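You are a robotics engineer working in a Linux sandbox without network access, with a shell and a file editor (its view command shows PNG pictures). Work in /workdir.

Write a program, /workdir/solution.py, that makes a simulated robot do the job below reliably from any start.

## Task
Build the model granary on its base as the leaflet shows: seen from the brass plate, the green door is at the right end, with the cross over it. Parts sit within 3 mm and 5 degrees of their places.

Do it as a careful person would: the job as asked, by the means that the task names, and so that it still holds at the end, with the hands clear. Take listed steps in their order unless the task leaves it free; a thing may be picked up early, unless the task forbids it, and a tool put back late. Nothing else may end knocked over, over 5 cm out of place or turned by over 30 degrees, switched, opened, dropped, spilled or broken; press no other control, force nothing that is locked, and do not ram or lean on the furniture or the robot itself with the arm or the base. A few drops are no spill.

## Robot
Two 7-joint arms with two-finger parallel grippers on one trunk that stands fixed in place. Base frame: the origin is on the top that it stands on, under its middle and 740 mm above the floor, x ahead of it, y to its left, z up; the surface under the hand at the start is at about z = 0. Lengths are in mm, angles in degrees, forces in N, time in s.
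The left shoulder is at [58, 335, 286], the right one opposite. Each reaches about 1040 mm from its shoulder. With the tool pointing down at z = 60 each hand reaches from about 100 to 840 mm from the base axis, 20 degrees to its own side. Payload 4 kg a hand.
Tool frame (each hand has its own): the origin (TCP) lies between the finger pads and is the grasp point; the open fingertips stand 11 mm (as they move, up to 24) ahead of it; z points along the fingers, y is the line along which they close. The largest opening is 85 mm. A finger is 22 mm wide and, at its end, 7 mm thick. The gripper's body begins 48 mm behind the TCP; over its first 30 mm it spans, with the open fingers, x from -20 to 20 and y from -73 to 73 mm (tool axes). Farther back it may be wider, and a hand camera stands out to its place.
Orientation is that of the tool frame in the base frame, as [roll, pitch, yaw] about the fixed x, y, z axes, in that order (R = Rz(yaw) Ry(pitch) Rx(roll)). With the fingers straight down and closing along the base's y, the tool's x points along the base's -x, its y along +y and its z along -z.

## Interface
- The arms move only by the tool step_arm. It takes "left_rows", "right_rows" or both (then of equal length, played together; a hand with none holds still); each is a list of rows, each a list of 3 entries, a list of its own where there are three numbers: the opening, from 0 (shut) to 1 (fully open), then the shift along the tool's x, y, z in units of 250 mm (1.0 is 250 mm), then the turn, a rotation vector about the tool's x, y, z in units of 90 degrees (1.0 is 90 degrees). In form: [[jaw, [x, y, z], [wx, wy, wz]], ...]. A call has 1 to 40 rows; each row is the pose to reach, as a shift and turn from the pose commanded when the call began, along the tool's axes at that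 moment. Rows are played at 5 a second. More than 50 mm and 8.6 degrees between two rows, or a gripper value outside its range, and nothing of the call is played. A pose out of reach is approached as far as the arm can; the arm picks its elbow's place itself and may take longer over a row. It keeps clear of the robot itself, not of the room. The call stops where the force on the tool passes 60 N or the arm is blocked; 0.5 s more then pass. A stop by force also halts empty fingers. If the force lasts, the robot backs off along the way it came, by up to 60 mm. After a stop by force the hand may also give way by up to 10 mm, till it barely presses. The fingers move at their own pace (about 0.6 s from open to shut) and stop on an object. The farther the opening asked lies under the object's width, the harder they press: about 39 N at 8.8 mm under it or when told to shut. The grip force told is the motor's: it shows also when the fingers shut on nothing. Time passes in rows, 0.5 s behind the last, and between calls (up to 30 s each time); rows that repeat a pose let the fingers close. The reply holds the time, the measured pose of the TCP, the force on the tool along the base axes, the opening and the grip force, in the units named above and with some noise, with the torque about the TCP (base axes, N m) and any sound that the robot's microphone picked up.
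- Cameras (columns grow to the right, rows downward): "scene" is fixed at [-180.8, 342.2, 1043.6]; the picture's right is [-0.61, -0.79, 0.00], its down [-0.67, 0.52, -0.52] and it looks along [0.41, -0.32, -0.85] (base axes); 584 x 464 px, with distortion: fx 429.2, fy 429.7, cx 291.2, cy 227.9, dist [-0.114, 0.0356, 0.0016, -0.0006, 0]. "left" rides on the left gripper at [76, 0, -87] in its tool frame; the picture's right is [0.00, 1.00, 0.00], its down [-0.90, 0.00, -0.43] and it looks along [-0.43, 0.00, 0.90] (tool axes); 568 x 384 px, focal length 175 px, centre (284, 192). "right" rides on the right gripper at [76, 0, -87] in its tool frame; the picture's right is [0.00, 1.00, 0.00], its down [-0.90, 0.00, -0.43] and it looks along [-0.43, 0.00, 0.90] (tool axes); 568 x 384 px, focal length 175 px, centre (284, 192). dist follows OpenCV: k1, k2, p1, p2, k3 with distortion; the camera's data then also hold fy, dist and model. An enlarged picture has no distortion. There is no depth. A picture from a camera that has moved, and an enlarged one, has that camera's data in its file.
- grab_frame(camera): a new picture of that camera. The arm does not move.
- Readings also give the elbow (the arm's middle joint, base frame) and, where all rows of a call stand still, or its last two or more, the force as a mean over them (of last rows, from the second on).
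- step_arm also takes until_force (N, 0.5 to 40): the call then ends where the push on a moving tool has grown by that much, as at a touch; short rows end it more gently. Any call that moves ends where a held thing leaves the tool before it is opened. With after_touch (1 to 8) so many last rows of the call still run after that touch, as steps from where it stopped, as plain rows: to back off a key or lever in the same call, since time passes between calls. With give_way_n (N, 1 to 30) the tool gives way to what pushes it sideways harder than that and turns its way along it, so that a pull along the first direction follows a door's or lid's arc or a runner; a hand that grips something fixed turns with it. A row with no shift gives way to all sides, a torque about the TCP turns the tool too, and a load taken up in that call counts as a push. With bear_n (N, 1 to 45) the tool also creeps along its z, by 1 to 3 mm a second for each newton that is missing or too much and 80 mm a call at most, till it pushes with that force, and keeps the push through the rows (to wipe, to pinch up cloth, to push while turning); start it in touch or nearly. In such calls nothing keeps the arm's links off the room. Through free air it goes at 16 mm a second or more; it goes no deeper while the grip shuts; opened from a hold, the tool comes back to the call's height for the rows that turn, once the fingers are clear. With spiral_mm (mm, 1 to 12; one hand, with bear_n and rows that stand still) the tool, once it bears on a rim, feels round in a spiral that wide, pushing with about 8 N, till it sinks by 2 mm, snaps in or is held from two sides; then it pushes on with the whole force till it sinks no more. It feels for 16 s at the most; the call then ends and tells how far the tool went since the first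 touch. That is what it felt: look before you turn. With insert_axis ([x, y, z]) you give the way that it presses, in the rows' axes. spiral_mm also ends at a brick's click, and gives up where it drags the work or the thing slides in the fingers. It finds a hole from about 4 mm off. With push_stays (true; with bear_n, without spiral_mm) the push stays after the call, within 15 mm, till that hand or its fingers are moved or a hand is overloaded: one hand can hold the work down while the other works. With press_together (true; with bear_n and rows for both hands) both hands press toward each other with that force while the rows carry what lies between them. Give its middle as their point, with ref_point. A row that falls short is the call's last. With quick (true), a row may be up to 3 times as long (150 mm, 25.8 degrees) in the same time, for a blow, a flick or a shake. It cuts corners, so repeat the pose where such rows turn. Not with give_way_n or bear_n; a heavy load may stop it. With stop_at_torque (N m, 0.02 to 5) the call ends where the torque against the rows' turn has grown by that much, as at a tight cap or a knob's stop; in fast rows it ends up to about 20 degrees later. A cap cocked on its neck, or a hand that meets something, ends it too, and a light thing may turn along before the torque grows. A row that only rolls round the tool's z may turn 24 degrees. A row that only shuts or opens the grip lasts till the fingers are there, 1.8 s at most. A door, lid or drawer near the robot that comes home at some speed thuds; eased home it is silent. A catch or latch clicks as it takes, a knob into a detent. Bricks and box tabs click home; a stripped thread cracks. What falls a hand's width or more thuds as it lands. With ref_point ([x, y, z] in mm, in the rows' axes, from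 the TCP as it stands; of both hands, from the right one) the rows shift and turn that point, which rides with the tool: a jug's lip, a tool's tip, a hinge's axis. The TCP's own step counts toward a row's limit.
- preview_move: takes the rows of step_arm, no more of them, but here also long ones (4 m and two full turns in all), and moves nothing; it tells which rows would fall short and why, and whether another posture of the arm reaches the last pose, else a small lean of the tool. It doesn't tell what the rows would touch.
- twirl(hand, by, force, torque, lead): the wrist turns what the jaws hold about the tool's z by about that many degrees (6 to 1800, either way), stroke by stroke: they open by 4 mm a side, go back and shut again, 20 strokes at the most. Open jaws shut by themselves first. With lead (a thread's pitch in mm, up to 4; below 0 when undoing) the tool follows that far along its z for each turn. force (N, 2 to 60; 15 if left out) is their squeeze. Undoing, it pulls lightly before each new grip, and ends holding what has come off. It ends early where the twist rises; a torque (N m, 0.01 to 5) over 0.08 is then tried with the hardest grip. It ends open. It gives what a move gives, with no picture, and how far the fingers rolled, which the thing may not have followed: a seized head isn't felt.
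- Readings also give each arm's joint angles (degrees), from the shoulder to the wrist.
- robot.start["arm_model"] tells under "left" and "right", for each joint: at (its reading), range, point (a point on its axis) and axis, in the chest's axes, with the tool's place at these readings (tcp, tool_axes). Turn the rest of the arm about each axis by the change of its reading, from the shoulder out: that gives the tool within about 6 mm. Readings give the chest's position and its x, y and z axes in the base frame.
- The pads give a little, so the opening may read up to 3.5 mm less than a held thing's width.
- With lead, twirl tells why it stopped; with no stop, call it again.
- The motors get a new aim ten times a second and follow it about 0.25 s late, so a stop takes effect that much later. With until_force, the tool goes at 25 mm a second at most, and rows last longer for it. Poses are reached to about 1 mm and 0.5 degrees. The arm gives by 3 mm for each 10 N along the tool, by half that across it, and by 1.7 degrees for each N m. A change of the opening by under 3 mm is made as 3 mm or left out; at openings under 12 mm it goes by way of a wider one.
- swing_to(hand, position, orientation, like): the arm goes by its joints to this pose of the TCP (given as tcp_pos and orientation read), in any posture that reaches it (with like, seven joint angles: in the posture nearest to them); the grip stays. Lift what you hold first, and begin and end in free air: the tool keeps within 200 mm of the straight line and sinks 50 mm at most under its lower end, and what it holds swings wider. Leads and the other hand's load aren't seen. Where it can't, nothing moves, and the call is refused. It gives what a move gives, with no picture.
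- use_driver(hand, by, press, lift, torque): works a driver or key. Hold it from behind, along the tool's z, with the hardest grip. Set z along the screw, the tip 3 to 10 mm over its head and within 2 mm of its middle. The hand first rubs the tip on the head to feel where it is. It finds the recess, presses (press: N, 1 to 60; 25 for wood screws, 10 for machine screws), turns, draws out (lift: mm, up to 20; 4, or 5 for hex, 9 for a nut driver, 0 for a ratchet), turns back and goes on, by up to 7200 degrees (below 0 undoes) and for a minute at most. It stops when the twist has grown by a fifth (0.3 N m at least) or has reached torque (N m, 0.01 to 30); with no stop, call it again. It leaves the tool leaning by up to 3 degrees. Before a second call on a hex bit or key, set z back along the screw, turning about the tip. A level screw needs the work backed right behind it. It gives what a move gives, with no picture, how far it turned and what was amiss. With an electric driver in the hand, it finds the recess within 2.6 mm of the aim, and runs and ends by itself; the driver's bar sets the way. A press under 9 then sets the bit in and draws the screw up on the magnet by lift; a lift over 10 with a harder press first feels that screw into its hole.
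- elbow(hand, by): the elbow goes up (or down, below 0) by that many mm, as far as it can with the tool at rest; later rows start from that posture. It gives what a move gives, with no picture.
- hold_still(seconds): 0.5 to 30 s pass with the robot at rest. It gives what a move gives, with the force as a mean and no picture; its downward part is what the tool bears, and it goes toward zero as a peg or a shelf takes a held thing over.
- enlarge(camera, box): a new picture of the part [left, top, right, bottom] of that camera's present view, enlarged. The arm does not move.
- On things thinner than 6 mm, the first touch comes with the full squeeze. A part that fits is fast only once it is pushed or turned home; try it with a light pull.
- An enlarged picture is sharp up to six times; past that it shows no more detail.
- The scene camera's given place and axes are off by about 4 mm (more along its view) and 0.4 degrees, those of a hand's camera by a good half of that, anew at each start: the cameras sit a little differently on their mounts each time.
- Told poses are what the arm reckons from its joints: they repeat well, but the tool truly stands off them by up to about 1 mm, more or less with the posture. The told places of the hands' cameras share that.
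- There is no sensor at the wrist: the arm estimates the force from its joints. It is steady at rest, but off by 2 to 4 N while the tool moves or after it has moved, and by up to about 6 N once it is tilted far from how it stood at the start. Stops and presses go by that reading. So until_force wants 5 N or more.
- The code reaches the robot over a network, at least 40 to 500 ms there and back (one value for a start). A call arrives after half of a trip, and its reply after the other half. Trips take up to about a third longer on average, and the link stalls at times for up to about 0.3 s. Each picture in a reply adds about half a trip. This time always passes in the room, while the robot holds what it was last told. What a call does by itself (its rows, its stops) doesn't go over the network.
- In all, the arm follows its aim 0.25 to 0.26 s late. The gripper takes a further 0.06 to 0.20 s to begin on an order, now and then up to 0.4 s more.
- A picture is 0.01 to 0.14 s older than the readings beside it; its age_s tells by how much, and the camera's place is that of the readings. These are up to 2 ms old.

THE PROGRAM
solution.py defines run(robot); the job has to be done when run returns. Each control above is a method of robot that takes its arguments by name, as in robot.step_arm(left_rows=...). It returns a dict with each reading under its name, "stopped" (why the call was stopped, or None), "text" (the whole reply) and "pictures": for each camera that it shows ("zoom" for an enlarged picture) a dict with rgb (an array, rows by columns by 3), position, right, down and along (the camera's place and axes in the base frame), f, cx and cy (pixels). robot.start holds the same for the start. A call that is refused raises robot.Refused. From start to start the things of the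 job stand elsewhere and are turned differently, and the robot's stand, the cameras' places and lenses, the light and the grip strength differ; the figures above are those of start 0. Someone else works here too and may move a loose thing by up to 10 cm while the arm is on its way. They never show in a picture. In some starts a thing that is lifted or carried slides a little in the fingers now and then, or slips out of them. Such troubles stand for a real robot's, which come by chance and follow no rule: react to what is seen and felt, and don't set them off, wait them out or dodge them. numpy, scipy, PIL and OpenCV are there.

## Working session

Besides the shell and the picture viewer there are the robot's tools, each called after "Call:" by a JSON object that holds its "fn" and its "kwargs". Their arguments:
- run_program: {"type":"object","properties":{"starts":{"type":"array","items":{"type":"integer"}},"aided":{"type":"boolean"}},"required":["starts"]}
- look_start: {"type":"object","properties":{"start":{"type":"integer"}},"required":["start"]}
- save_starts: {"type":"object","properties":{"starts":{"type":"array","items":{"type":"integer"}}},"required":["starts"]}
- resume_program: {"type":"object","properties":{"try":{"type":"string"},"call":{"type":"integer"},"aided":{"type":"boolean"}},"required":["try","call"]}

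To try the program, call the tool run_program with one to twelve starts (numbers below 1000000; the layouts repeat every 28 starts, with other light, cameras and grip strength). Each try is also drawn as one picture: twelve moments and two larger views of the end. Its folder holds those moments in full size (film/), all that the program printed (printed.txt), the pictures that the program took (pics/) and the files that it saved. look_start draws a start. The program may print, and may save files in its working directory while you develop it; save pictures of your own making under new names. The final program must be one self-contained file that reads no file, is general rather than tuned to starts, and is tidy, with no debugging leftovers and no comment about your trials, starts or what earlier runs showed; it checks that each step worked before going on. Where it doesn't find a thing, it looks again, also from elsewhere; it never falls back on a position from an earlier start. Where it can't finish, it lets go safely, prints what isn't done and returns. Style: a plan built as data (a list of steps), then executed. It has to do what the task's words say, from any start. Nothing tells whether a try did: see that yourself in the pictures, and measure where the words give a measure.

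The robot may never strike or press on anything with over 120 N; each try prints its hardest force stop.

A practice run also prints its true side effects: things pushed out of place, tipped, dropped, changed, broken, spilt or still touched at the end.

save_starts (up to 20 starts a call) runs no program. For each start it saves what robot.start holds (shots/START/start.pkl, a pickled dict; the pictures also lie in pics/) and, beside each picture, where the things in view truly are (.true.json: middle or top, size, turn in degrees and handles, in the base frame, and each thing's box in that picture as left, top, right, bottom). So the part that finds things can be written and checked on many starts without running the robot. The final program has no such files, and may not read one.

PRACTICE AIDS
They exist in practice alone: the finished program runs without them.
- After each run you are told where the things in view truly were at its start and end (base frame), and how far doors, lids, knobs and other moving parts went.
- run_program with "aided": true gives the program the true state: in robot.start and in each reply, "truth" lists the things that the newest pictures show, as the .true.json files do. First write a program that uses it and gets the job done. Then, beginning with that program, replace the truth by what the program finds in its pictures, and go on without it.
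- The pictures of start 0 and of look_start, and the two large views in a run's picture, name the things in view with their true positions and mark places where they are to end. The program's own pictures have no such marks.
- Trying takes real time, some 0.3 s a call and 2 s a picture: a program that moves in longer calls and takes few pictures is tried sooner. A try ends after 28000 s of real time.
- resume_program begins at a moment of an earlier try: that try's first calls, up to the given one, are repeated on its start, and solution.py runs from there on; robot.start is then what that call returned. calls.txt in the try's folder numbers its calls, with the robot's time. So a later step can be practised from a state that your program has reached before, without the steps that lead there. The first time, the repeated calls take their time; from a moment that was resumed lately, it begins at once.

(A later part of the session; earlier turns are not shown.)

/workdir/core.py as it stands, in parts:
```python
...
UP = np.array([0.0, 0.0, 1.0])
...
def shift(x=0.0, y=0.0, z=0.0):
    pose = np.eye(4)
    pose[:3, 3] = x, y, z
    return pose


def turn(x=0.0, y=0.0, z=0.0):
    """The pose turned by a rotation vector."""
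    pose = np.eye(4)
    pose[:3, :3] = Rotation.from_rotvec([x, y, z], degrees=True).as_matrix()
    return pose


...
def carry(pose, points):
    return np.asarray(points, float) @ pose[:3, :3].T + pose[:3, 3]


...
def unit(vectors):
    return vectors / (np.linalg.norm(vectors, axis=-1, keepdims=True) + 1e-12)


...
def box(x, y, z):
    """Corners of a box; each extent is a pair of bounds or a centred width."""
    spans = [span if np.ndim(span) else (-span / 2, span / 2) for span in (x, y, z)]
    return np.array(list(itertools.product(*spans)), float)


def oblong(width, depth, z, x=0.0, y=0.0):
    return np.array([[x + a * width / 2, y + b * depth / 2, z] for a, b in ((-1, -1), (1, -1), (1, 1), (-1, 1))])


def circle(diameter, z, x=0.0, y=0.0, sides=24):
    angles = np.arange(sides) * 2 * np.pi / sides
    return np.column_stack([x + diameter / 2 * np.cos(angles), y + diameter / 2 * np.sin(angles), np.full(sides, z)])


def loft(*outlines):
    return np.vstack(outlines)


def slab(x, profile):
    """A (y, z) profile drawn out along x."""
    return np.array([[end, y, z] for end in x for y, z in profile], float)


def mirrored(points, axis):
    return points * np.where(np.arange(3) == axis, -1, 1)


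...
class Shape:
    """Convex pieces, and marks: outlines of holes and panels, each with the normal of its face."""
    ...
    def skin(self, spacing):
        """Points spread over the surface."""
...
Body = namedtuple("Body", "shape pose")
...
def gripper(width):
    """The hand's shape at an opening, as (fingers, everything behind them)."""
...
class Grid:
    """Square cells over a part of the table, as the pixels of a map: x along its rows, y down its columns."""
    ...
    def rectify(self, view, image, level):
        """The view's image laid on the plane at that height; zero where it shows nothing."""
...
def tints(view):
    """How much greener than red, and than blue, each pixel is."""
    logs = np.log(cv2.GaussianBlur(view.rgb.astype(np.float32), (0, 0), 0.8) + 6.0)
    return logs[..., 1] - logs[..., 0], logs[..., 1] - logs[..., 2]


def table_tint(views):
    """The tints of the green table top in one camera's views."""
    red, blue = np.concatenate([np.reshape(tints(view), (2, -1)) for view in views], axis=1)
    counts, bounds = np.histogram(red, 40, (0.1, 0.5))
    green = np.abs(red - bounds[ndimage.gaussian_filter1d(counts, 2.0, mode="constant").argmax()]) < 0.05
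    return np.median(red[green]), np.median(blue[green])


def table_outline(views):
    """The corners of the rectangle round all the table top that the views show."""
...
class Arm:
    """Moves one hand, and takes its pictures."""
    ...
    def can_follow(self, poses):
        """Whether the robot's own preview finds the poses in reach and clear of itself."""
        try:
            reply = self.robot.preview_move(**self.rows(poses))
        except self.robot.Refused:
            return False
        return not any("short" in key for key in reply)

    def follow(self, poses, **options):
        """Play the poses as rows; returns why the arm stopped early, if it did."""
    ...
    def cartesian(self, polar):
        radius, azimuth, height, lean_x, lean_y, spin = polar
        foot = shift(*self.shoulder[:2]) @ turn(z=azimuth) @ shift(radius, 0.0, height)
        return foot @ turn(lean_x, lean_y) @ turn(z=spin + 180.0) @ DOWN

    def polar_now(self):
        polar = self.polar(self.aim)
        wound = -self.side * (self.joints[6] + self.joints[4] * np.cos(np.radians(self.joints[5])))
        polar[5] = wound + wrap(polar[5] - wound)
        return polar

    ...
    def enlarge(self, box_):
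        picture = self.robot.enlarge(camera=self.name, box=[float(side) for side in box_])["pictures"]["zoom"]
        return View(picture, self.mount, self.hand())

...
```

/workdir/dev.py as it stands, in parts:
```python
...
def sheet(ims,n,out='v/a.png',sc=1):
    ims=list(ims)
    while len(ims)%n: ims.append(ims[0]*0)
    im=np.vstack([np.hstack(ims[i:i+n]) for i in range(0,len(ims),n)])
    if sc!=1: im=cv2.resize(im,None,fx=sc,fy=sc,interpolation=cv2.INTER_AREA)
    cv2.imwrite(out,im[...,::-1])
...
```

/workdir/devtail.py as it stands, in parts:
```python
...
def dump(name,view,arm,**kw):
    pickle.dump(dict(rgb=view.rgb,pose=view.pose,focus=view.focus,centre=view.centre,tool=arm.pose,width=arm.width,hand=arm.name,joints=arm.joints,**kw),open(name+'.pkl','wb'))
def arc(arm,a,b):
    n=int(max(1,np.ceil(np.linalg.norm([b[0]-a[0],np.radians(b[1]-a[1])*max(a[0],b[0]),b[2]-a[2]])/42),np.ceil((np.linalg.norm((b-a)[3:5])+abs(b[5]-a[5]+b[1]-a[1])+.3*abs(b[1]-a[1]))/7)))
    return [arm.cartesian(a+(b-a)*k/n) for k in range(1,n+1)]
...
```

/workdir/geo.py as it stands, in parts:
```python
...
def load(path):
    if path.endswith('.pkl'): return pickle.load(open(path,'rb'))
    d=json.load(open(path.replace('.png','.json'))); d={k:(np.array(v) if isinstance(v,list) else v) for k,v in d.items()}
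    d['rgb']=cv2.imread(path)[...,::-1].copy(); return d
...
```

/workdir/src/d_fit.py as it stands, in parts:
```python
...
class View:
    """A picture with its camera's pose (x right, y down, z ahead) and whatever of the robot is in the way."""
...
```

View /workdir/v/a.png

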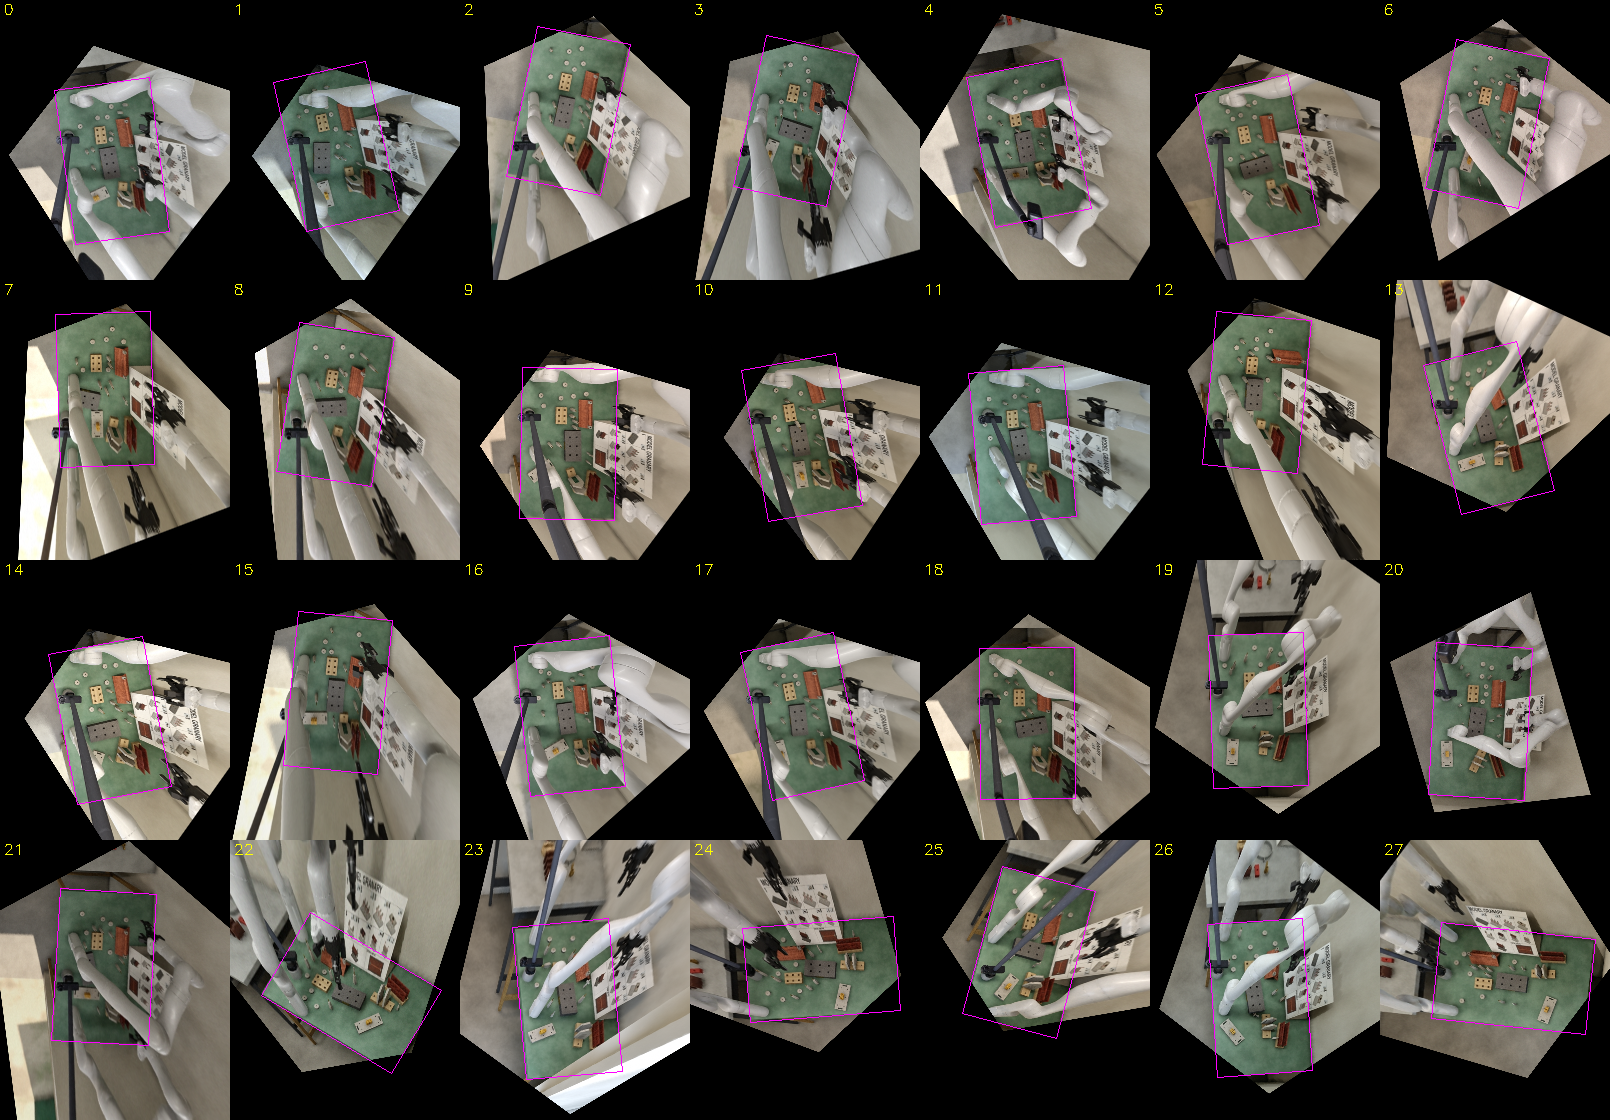

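```bash
cd /workdir && cat > src/c_parts.py <<'EOF'
# ---------------------------------------------------------------- the kit

Grip = namedtuple("Grip", "point heading width depths")


class Kind:
    """A sort of thing: its shape and paint, how many turns about z look alike, and where fingers can take it."""

    def __init__(self, name, shape, paint, turns, grips=(), rests=()):
        self.name, self.shape, self.paint, self.grips = name, shape, paint, grips
        self.symmetries = [turn(z=360.0 * k / turns) for k in range(turns)]
        self.rests = [shift(z=-carry(rest, shape.corners)[:, 2].min()) @ rest for rest in (np.eye(4), *rests)]


def gable_shape(panels):
    slope = 28.0 / 47.0
    inner = [(-34.5, 0), (34.5, 0), (34.5, 94 - 34.5 * slope), (0, 94), (-34.5, 94 - 34.5 * slope)]
    rib = box((-8, -2.7), (41.75, 47), (0, 66.5))
    pieces = [slab((-2.7, 8), [(-47, 0), (47, 0), (47, 66), (0, 94), (-47, 66)]), slab((-8, -2.7), inner),
              rib, mirrored(rib, 1), box(9.4, 40, (-10, 0))]
    marks = [(np.array([[8.3, y, z] for y, z in ((left, low), (right, low), (right, high), (left, high))]), np.eye(3)[0])
             for left, right, low, high in panels]
    return Shape(pieces, marks)


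def finial_shape(*top):
    return Shape([box(7.9, 11.9, (0, 10.4)), box(16.1, 16.1, (10.4, 18.5)), *top])


SOCKETS = [(x, y) for x in (-78.0, 0.0, 78.0) for y in (-29.1, 29.1)]
ENDS = (103.8, -103.8)
ROOF_SLOPE = slab((-121.4, 121.4), [(0, 40.25), (60.2, 4.65), (58.1, 0), (0, 34.6)])
BALL = loft(*(circle(8.2 * np.cos(a), 50.2 + 4.1 * np.sin(a), sides=12) for a in np.radians(range(-75, 76, 30))))

BASE = Kind("base", Shape([box(270, 140, (0, 22)), box(70, (-70.5, -70), (4, 19))],
                          [(oblong(15, 15, 22, x, y), UP) for x, y in SOCKETS]), "grey", 1)
PILLAR = Kind("pillar", Shape([box(13.5, 13.5, (0, 10.6)), loft(oblong(23.1, 23.1, 10.6), oblong(17.3, 17.3, 56)),
                               loft(circle(5.9, 56, sides=12), circle(5.9, 74, sides=12), circle(2.9, 77, sides=12))]),
              "grey", 4, [Grip((0, 0, 44), 0, 20.0, (14, 7))], [turn(y=93.65)])
CAPSTONE = Kind("capstone", Shape([loft(circle(41.5, 0), circle(41.9, 7.55), circle(7.3, 10.5))], [(circle(7.3, 10.55, sides=12), UP)]),
                "grey", 24, [Grip((0, 0, 4.4), 0, 41.5, (3.2, 2.2))])
FLOOR = Kind("floor", Shape([box(232, 100, (0, 12)), box(47, 25, (12, 36.5))],
                            [(circle(8.2, 12, x, y, 12), UP) for x, y in SOCKETS] + [(oblong(10.4, 41, 12, x), UP) for x in ENDS]),
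             "grey", 2, [Grip((0, 0, 24), 90, 25.0, (10, 6))])
GABLE_GRIPS = [Grip((0, 0, 72), 0, 16.0, (14,)), Grip((0, 22, 62), 0, 16.0, (12,)), Grip((0, -22, 62), 0, 16.0, (12,))]
DOOR_GABLE = Kind("door gable", gable_shape([(-18, 18, 3.5, 59)]), "grey", 1, GABLE_GRIPS)
PLAIN_GABLE = Kind("plain gable", gable_shape([]), "grey", 1, GABLE_GRIPS)
WALL = Kind("wall", Shape([box(199.3, 6.1, (0, 64.5))]), "red", 2, [Grip((0, 0, 54), 90, 6.1, (14,))])
ROOF = Kind("roof", Shape([ROOF_SLOPE, mirrored(ROOF_SLOPE, 1), box(186.5, 13.8, (35, 51.2))]
                          + [box((x - 10.4, x + 10.4), 20.85, (35, 57.25)) for x in ENDS],
                          [(oblong(8.95, 12.9, 57.25, x), UP) for x in ENDS]), "red", 2, [Grip((0, 0, 45), 90, 13.8, (5, 3))])
CROSS = Kind("cross", finial_shape(box(7.85, 7.8, (18.5, 60.1)), box(7.85, 34, (40.2, 47.1))),
             "grey", 2, [Grip((0, 0, 45), 0, 7.85, (12, 4))], [turn(y=95)])
PINNACLE = Kind("pinnacle", finial_shape(loft(oblong(16.2, 16.2, 18.5), oblong(5.3, 5.3, 47.7)), BALL),
                "grey", 2, [Grip((0, 0, 17), 0, 16.1, (5,)), Grip((0, 0, 17), 90, 16.1, (5,))], [turn(y=97), turn(x=97)])
GABLE_RACK = Kind("gable rack", Shape([box(210, 70, (0, 16.6))], [(oblong(9, 13, 16.6, x), UP) for x in (-82, 82)]), "wood", 2)
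WALL_RACK = Kind("wall rack", Shape([box(221.3, 70.6, (0, 16.4))]), "wood", 2)
TRAY = Kind("tray", Shape([box(149.5, 93, (0, 16.4))]), "wood", 2)
LEAFLET = Kind("leaflet", Shape([slab((-212.5, 212.5), [(-95, 0), (95, 0), (0, 283)])]), "grey", 2)
MAST = Shape([loft(circle(96, 0, sides=12), circle(96, 100, sides=12)), box((-110, 84), 70, (98, 125)),
              loft(circle(46, 125, sides=8), circle(46, 700, -60, sides=8))])


class Thing:
    """One thing on the table, where it was last seen."""

    def __init__(self, kind, pose):
        self.kind, self.shape, self.pose = kind, kind.shape, pose

    @property
    def body(self):
        return Body(self.shape, self.pose)


EOF
cat > e7.py <<'EOF'
def run(robot):
    import time
    A={h:Arm(robot,h) for h in('left','right')}
    V=[View(p) for p in robot.start['pictures'].values()]
    C=table_outline(V); mid=C.mean(0); e=[C[1]-C[0],C[2]-C[1]]; e.sort(key=np.linalg.norm)
    def inside(P,m_long,m_short):
        return abs((P[:2]-mid)@unit(e[0]))<np.linalg.norm(e[0])/2-m_long and abs((P[:2]-mid)@unit(e[1]))<np.linalg.norm(e[1])/2-m_short
    def go(arm,q):
        a=arm.polar_now(); a1=a.copy(); a1[2]=max(a[2],335)
        path=(arc(arm,a,a1) if a[2]<330 else [])+arc(arm,a1,np.array(q,float))
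        if not arm.can_follow(path[::-3][::-1]): print('cannot',arm.name,q); return False
        r=arm.follow(path)
        if r: print('stopped',r,q)
        return not r
    def park(arm):
        for az in range(60,-40,-10):
            q=[290,arm.side*az,350,0,0,0]
            if inside(carry(arm.cartesian(q),[60,0,0]),110,-150): return go(arm,q)
    out=[]
    park(A['right'])
    for h in('left','right'):
        arm=A[h]; ring=0
        for r,lean,azs in((750,30,range(-45,100,30)),(520,5,range(-45,110,30)),(290,0,range(-70,120,45))):
            qs=[[r,arm.side*az,335,0,-lean,0] for az in azs]
            qs=[q for q in qs if inside(carry(arm.cartesian(q),[60,0,0]),110,-30) and arm.cartesian(q)[1,3]*arm.side>-70]
            if qs and abs(qs[-1][1]-arm.polar_now()[1])<abs(qs[0][1]-arm.polar_now()[1]): qs=qs[::-1]
            for q in qs:
                if go(arm,q):
                    for b in([0,20,284,212],[284,20,568,212]):
                        v=arm.enlarge(b); out.append(dict(rgb=v.rgb,pose=v.pose,focus=v.focus,centre=v.centre,tool=arm.pose,width=arm.width,hand=h,elbows=[A[k].elbow for k in A],tools=[A[k].pose for k in A]))
        park(arm)
    for h in A:
        arm=A[h]; v=arm.enlarge([142,192,426,384]); out.append(dict(rgb=v.rgb,pose=v.pose,focus=v.focus,centre=v.centre,tool=arm.pose,width=arm.width,hand=h,fingers=1))
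    pickle.dump(out,open('survey.pkl','wb')); print(len(out))
EOF
cat src/a_geom.py src/b_grip.py src/c_parts.py src/d_fit.py src/e_table.py src/f_arm.py > core.py; cat core.py devtail.py e7.py > solution.py; python -c "
from core import *
import time; t=time.time()
for k in (BASE,ROOF,LEAFLET,PILLAR,CAPSTONE): print(len(k.shape.skin(5 if k is not LEAFLET else 15)), time.time()-t)"
```

```text
3686 0.037162065505981445
3655 0.10357880592346191
1615 0.11215496063232422
242 0.1172492504119873
186 0.12407612800598145
```

Call:
{"fn": "run_program", "kwargs": {"starts": [0,10,24], "aided": true}}

```text
start 0: the program ran to its end; ended at 66 s after 76 calls; force stops 0; side effects: none; picture: runs/013_start0/film.png
truly, at the start (base frame, mm): granary base middle [363.0, -229.0, 11.0], turned -79.0 degrees; granary pillar middle [488.0, 283.0, 39.0], turned 127.0 degrees; pillar capstone middle [379.0, -24.0, 6.0], turned -75.0 degrees; granary pillar middle [445.0, 216.0, 39.0], turned 11.0 degrees; pillar capstone middle [106.0, 88.0, 6.0], turned -123.0 degrees; granary pillar middle [159.0, -126.0, 39.0], turned 101.0 degrees; pillar capstone middle [261.0, 164.0, 6.0], turned -109.0 degrees; granary pillar middle [209.0, -108.0, 39.0], turned 5.0 degrees; pillar capstone middle [381.0, 266.0, 6.0], turned 114.0 degrees; granary pillar middle [370.0, 34.0, 39.0], turned 52.0 degrees; pillar capstone middle [346.0, 172.0, 6.0], turned 77.0 degrees; granary pillar middle [215.0, -262.0, 39.0], turned 179.0 degrees; pillar capstone middle [193.0, 309.0, 6.0], turned 24.0 degrees; granary floor middle [243.0, -530.0, 19.0], turned 25.0 degrees; door gable middle [478.0, -477.0, 59.0], turned 86.0 degrees; plain gable middle [474.0, -532.0,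 59.0], turned -94.0 degrees
truly, at the end (base frame, mm): granary base middle [363.0, -229.0, 11.0], turned -79.0 degrees; granary pillar middle [488.0, 283.0, 39.0], turned 127.0 degrees; pillar capstone middle [379.0, -24.0, 6.0], turned -75.0 degrees; granary pillar middle [445.0, 216.0, 39.0], turned 11.0 degrees; pillar capstone middle [106.0, 88.0, 6.0], turned -123.0 degrees; granary pillar middle [159.0, -126.0, 39.0], turned 101.0 degrees; pillar capstone middle [261.0, 164.0, 6.0], turned -109.0 degrees; granary pillar middle [209.0, -108.0, 39.0], turned 5.0 degrees; pillar capstone middle [381.0, 266.0, 6.0], turned 114.0 degrees; granary pillar middle [370.0, 34.0, 39.0], turned 52.0 degrees; pillar capstone middle [346.0, 172.0, 6.0], turned 77.0 degrees; granary pillar middle [215.0, -262.0, 39.0], turned 179.0 degrees; pillar capstone middle [193.0, 309.0, 6.0], turned 24.0 degrees; granary floor middle [243.0, -530.0, 19.0], turned 25.0 degrees; door gable middle [478.0, -477.0, 59.0], turned 86.0 degrees; plain gable middle [474.0, -532.0, 59.0], turned -94.0 degrees
34

start 10: the program ran to its end; ended at 61 s after 70 calls; force stops 0; side effects: none; picture: runs/013_start10/film.png
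truly, at the start (base frame, mm): granary base middle [366.0, -205.0, 11.0], turned -80.0 degrees; granary pillar middle [448.0, 71.0, 39.0], turned -83.0 degrees; pillar capstone middle [164.0, 229.0, 6.0], turned -114.0 degrees; granary pillar middle [342.0, -65.0, 29.0], turned 100.0 degrees; pillar capstone middle [153.0, -12.0, 6.0], turned 105.0 degrees; granary pillar middle [376.0, 75.0, 39.0], turned -152.0 degrees; pillar capstone middle [187.0, -120.0, 6.0], turned -150.0 degrees; granary pillar middle [525.0, -166.0, 39.0], turned -52.0 degrees; pillar capstone middle [382.0, 203.0, 6.0], turned -179.0 degrees; granary pillar middle [229.0, -262.0, 39.0], turned 116.0 degrees; pillar capstone middle [275.0, 264.0, 6.0], turned -149.0 degrees; granary pillar middle [247.0, 141.0, 39.0], turned -137.0 degrees; pillar capstone middle [501.0, -6.0, 6.0], turned 169.0 degrees; granary floor middle [380.0, -511.0, 19.0], turned -80.0 degrees; door gable middle [520.0, -464.0, 59.0], turned 97.0 degrees; plain gable middle [527.0, -520.0, 59.0], turned -83.0 degrees
truly, at the end (base frame, mm): granary base middle [366.0, -205.0, 11.0], turned -80.0 degrees; granary pillar middle [448.0, 71.0, 39.0], turned -83.0 degrees; pillar capstone middle [164.0, 229.0, 6.0], turned -114.0 degrees; granary pillar middle [342.0, -65.0, 29.0], turned 100.0 degrees; pillar capstone middle [153.0, -12.0, 6.0], turned 105.0 degrees; granary pillar middle [376.0, 75.0, 39.0], turned -152.0 degrees; pillar capstone middle [187.0, -120.0, 6.0], turned -150.0 degrees; granary pillar middle [525.0, -166.0, 39.0], turned -52.0 degrees; pillar capstone middle [382.0, 203.0, 6.0], turned -179.0 degrees; granary pillar middle [229.0, -262.0, 39.0], turned 116.0 degrees; pillar capstone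 middle [275.0, 264.0, 6.0], turned -149.0 degrees; granary pillar middle [247.0, 141.0, 39.0], turned -137.0 degrees; pillar capstone middle [501.0, -6.0, 6.0], turned 169.0 degrees; granary floor middle [380.0, -511.0, 19.0], turned -80.0 degrees; door gable middle [520.0, -464.0, 59.0], turned 97.0 degrees; plain gable middle [527.0, -520.0, 59.0], turned -83.0 degrees
32

start 24: the program ran to its end; ended at 43 s after 50 calls; force stops 0; side effects: none; picture: runs/013_start24/film.png
truly, at the start (base frame, mm): granary base middle [579.0, 47.0, 11.0], turned -4.0 degrees; granary pillar middle [216.0, -56.0, 39.0], turned 104.0 degrees; pillar capstone middle [237.0, -221.0, 6.0], turned 138.0 degrees; granary pillar middle [89.0, -4.0, 39.0], turned -124.0 degrees; pillar capstone middle [243.0, 314.0, 6.0], turned -23.0 degrees; granary pillar middle [492.0, -127.0, 39.0], turned 28.0 degrees; pillar capstone middle [103.0, -165.0, 6.0], turned -155.0 degrees; granary pillar middle [549.0, -75.0, 39.0], turned -163.0 degrees; pillar capstone middle [388.0, -145.0, 6.0], turned 69.0 degrees; granary pillar middle [370.0, -208.0, 39.0], turned 45.0 degrees; pillar capstone middle [197.0, 11.0, 6.0], turned -131.0 degrees; granary pillar middle [510.0, 166.0, 39.0], turned -113.0 degrees; pillar capstone middle [355.0, 94.0, 6.0], turned -179.0 degrees; granary floor middle [775.0, -201.0, 19.0], turned 78.0 degrees; door gable middle [836.0, 84.0, 59.0], turned 177.0 degrees; plain gable middle [892.0, 80.0, 59.0], turned -3.0 degrees
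truly, at the end (base frame, mm): granary base middle [579.0, 47.0, 11.0], turned -4.0 degrees; granary pillar middle [216.0, -56.0, 39.0], turned 104.0 degrees; pillar capstone middle [237.0, -221.0, 6.0], turned 138.0 degrees; granary pillar middle [89.0, -4.0, 39.0], turned -124.0 degrees; pillar capstone middle [243.0, 314.0, 6.0], turned -23.0 degrees; granary pillar middle [492.0, -127.0, 39.0], turned 28.0 degrees; pillar capstone middle [103.0, -165.0, 6.0], turned -155.0 degrees; granary pillar middle [549.0, -75.0, 39.0], turned -163.0 degrees; pillar capstone middle [388.0, -145.0, 6.0], turned 69.0 degrees; granary pillar middle [370.0, -208.0, 39.0], turned 45.0 degrees; pillar capstone middle [197.0, 11.0, 6.0], turned -131.0 degrees; granary pillar middle [510.0, 166.0, 39.0], turned -113.0 degrees; pillar capstone middle [355.0, 94.0, 6.0], turned -179.0 degrees; granary floor middle [775.0, -201.0, 19.0], turned 78.0 degrees; door gable middle [836.0, 84.0, 59.0], turned 177.0 degrees; plain gable middle [892.0, 80.0, 59.0], turned -3.0 degrees
22
```

```bash
ls /workdir/runs | tail -4; nproc; free -g | head -2
```

```text
012_start0
013_start0
013_start10
013_start24
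2
               total        used        free      shared  buff/cache   available
Mem:               3           0           3           0           0           3
```

```bash
cd /workdir && cat >> dev.py <<'EOF'
def toview(d,mount=np.eye(4)):
    P=d['pose']; v=View(dict(rgb=d['rgb'],right=P[:3,0],down=P[:3,1],along=P[:3,2],position=P[:3,3],f=d['focus'],cx=d['centre'][0]+.5,cy=d['centre'][1]+.5),mount,[Body(s,d['tool']) for s in gripper(d['width'])])
    v.tool=d['tool']; v.d=d; v.hand=d['hand']; v.name=d['hand']; return v
def survey(s):
    D=pickle.load(open(sorted(glob.glob(f'runs/*_start{s}/survey.pkl'))[-1],'rb'))
    return [toview(d) for d in D if 'fingers' not in d],[toview(d) for d in D if 'fingers' in d]
def truth(s):
    import json
    return json.load(open(glob.glob(f'shots/{s%28}/pics/*scene.true.json')[0]))['things']
EOF
python - <<'EOF'
import os; os.chdir('/workdir')
import sys; sys.path.insert(0,'.')
from dev import *
V,F=survey(0)
sheet([v.rgb for v in V+F],6,sc=.55)
EOF
```

```text
(no output)
```

View /workdir/v/a.png

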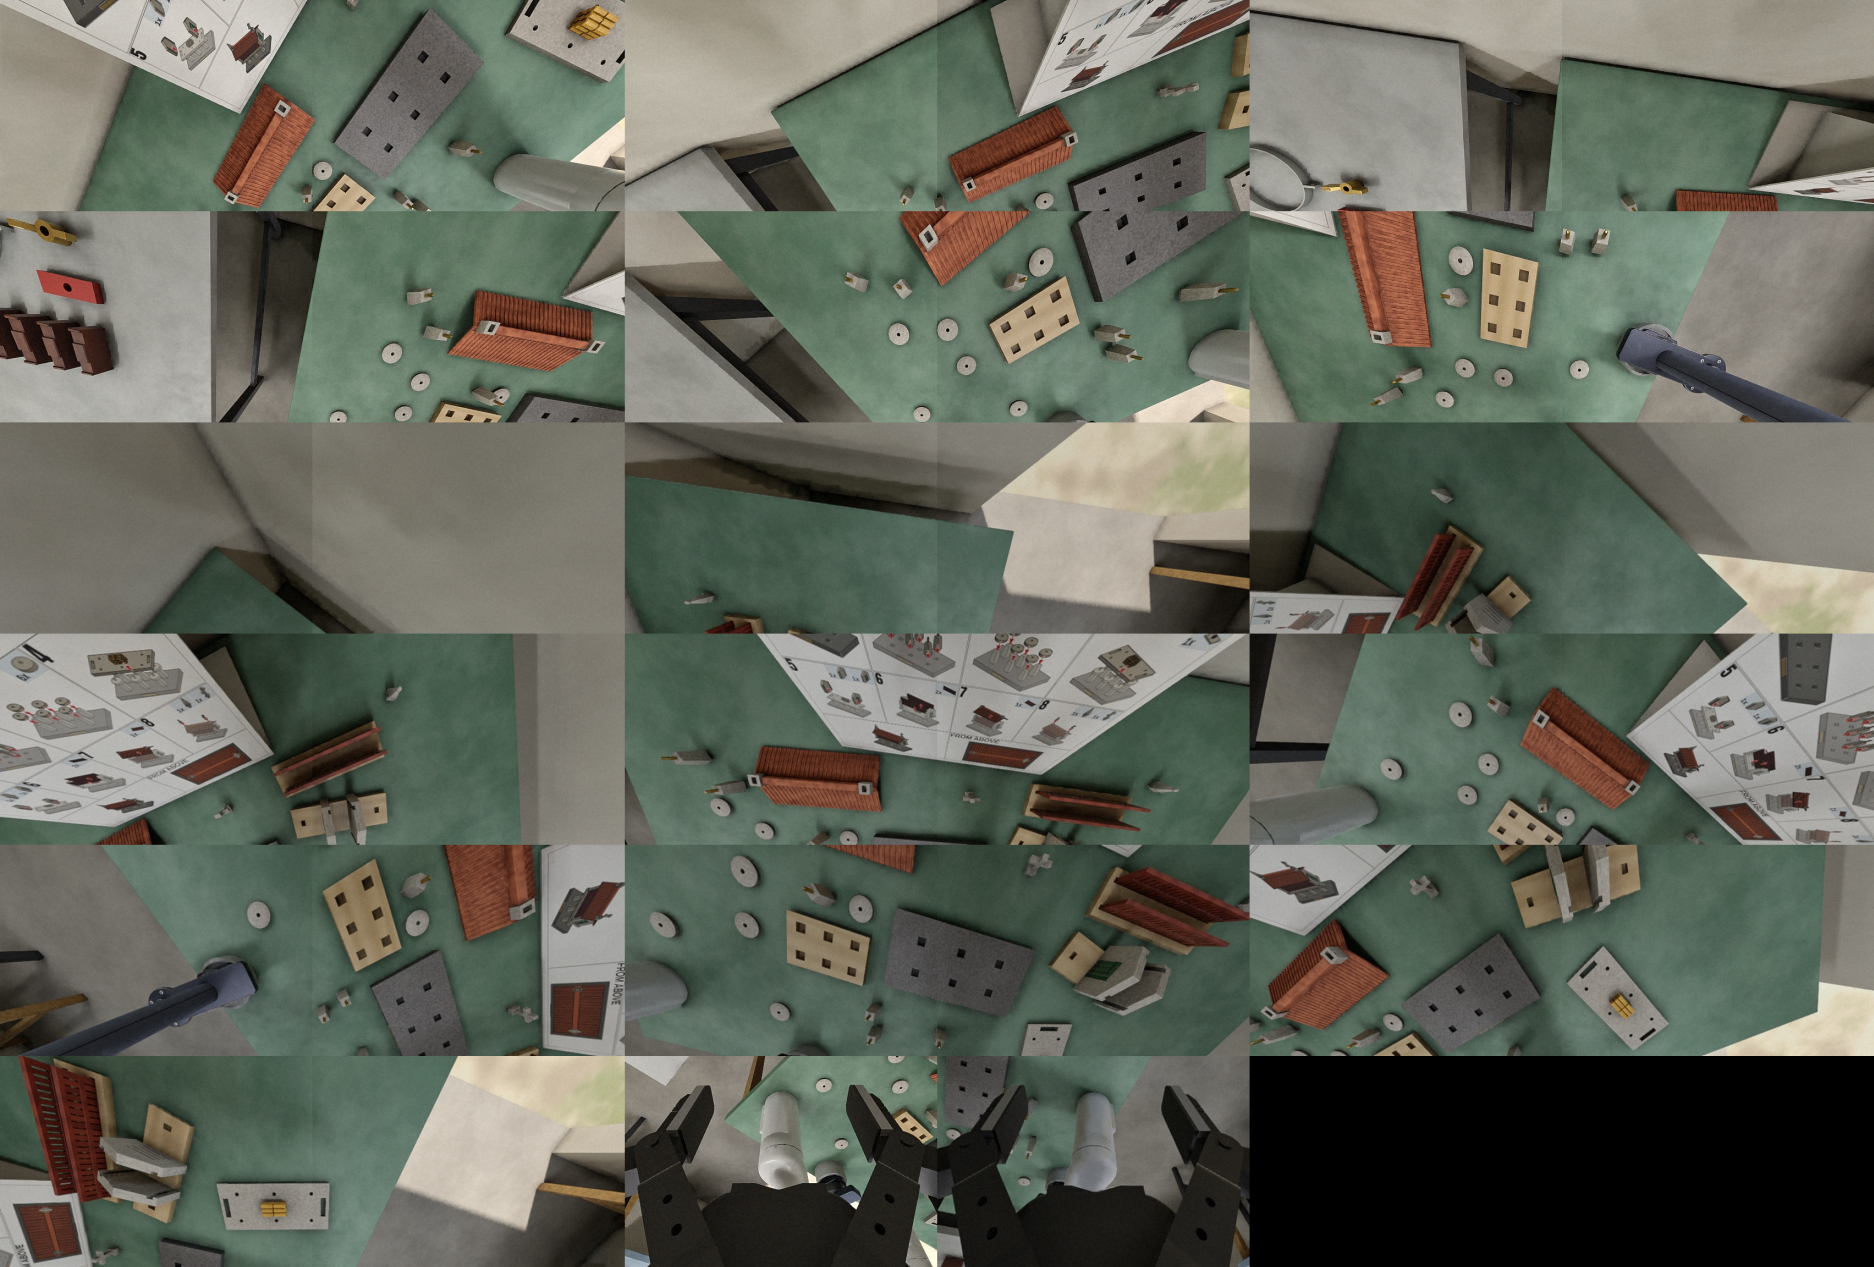

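```bash
cd /workdir && cat > t4.py <<'EOF'
from dev import *
import sys,time
V,F=survey(int(sys.argv[1]))
tint={h:table_tint([v for v in V if v.hand==h]) for h in('left','right')}; print(tint)
print([np.round(table_tint([v]),2).tolist() for v in V])
g=Grid((-100,-800),(1100,600),2.5)
def paints(v):
    r,b=tints(v); r=r-tint[v.hand][0]; b=b-tint[v.hand][1]
    table=np.clip((r+.17)/.1,0,1)
    red=np.clip((-r-.47)/.12,0,1)
    wood=np.clip((b-.02)/.1,0,1)*(1-table)*(1-red)
    return np.dstack([table,red,wood,np.ones_like(r)]).astype(np.float32)
P=[paints(v) for v in V]
t=time.time(); ims=[]
for z in (2,16,45):
    S=sum(g.rectify(v,p,z) for v,p in zip(V,P)); n=S[...,3:]
    f=S[...,:3]/np.maximum(n,1e-3)
    ims.append((f[...,[1,0,2]]*255).astype(np.uint8)[::-1])
ims.append(np.repeat((n*30).clip(0,255).astype(np.uint8)[::-1],3,2))
print(time.time()-t)
sheet(ims,4)
sheet([x for k in (8,9,25,29) for x in (V[k%len(V)].rgb,(P[k%len(V)][...,[1,0,2]]*255).astype(np.uint8))],4,'v/b.png',.8)
EOF
python t4.py 0
```

```text
{'left': (np.float32(0.19402504), np.float32(0.16490269)), 'right': (np.float32(0.22067499), np.float32(0.14866209))}
[[0.20999999344348907, 0.1899999976158142], [0.1899999976158142, 0.15000000596046448], [0.1899999976158142, 0.17000000178813934], [0.20000000298023224, 0.17000000178813934], [0.17000000178813934, 0.1599999964237213], [0.20000000298023224, 0.17000000178813934], [0.17000000178813934, 0.15000000596046448], [0.20000000298023224, 0.17000000178813934], [0.20000000298023224, 0.18000000715255737], [0.1899999976158142, 0.14000000059604645], [0.20999999344348907, 0.18000000715255737], [0.17000000178813934, 0.12999999523162842], [0.25999999046325684, 0.18000000715255737], [0.20999999344348907, 0.1599999964237213], [0.23999999463558197, 0.17000000178813934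], [0.20999999344348907, 0.10999999940395355], [0.25, 0.18000000715255737], [0.20999999344348907, 0.12999999523162842], [0.2199999988079071, 0.1599999964237213], [0.23999999463558197, 0.1599999964237213], [0.20999999344348907, 0.15000000596046448], [0.25, 0.18000000715255737], [0.20000000298023224, 0.12999999523162842], [0.23000000417232513, 0.17000000178813934], [0.20000000298023224, 0.10999999940395355], [0.2199999988079071, 0.15000000596046448], [0.20000000298023224, 0.12999999523162842], [0.23000000417232513, 0.1599999964237213], [0.2199999988079071, 0.1599999964237213], [0.2199999988079071, 0.12999999523162842], [0.23000000417232513, 0.1599999964237213], [0.20000000298023224, 0.10999999940395355]]
0.3290891647338867
```

View /workdir/v/a.png

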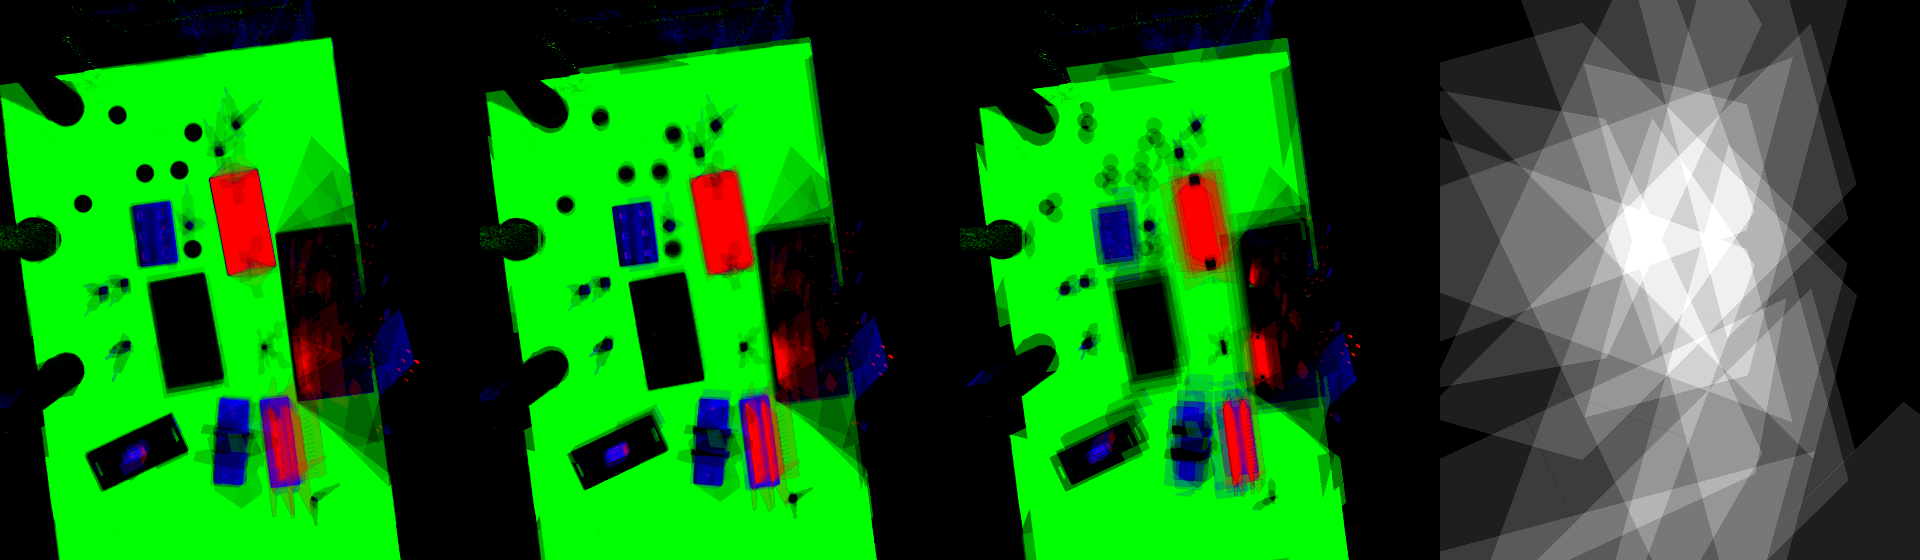

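View /workdir/v/b.png

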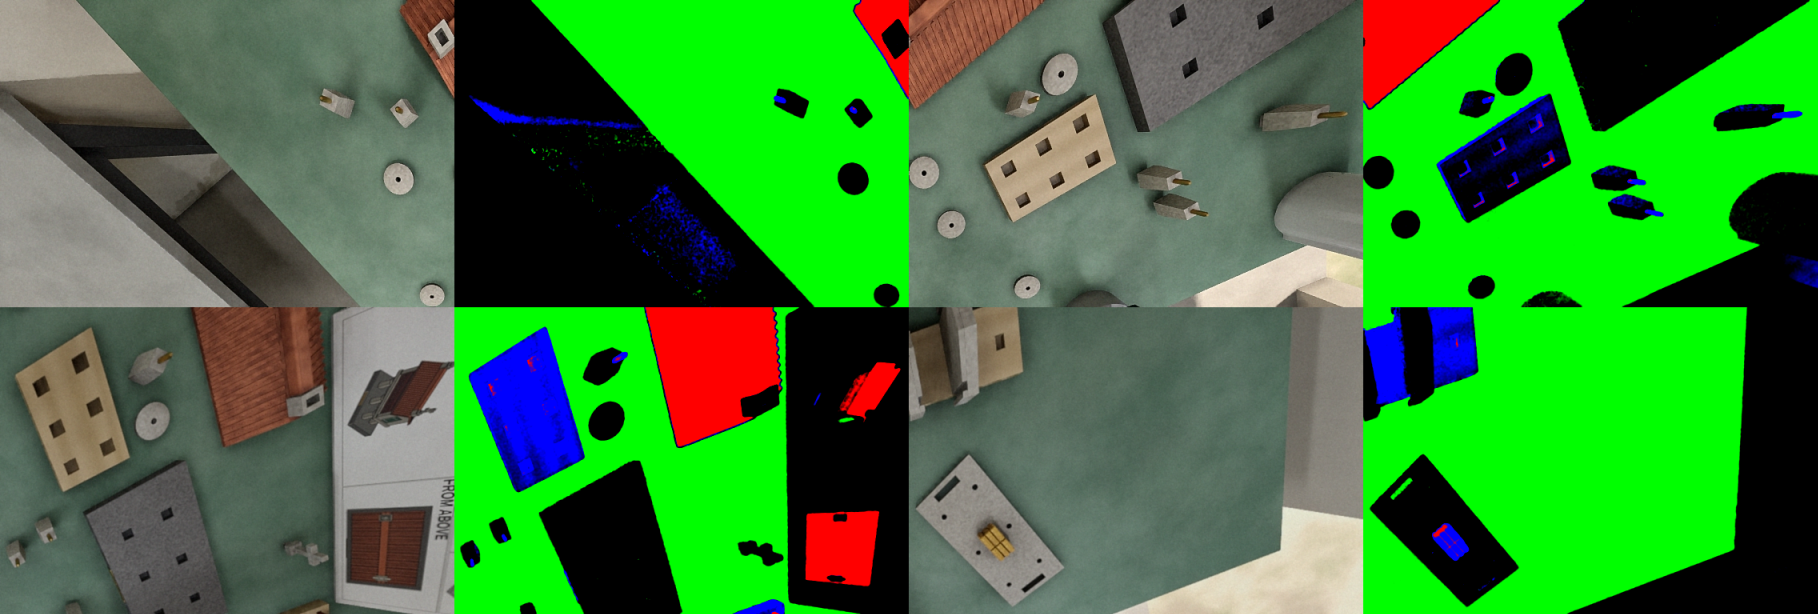

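```bash
cd /workdir && python - <<'EOF'
import json,glob,numpy as np
for s in range(28):
    T=json.load(open(glob.glob(f'shots/{s}/pics/*scene.true.json')[0]))['things']
    d=[t for t in T if t['name']=='door gable'][0]; p=[t for t in T if t['name']=='plain gable'][0]
    v=np.array(d['centre'][:2])-p['centre'][:2]
    odd=[(t['name'],t['tilt'],t['foot_top_z']) for t in T if t['tilt'] or (t['foot_top_z'][0]!=0 and 'gable' not in t['name'])]
    print(s,round(np.linalg.norm(v)),round((np.degrees(np.arctan2(v[1],v[0]))-d['yaw']+180)%360-180),(d['yaw']-p['yaw'])%360,d['foot_top_z'][0],odd,end=' | ')
EOF
```

```text
0 55 0 180.0 7.0 [] | 1 56 0 180.0 7.0 [] | 2 56 0 180.0 7.0 [] | 3 56 0 180.0 7.0 [] | 4 56 1 180.0 7.0 [] | 5 57 0 180.0 7.0 [] | 6 56 0 180.0 7.0 [] | 7 56 1 180.0 7.0 [] | 8 57 1 180.0 7.0 [] | 9 56 0 180.0 7.0 [] | 10 56 0 180.0 7.0 [('granary pillar', 50, [-4.0, 63.0])] | 11 56 0 180.0 7.0 [] | 12 56 0 180.0 7.0 [] | 13 56 0 180.0 7.0 [('granary pillar', 89, [0.0, 23.0])] | 14 57 0 180.0 7.0 [] | 15 56 -1 180.0 7.0 [] | 16 57 0 180.0 7.0 [] | 17 57 -1 180.0 7.0 [] | 18 56 0 180.0 7.0 [] | 19 56 0 180.0 7.0 [] | 20 56 -1 180.0 7.0 [] | 21 56 1 180.0 7.0 [] | 22 56 0 180.0 7.0 [] | 23 55 0 180.0 7.0 [('granary pillar', 94, [-4.0, 24.0])] | 24 56 -1 180.0 7.0 [] | 25 56 0 180.0 7.0 [] | 26 56 0 180.0 7.0 [('roof cross', 95, [-4.0, 18.0])] | 27 56 0 180.0 7.0 [] | 
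```

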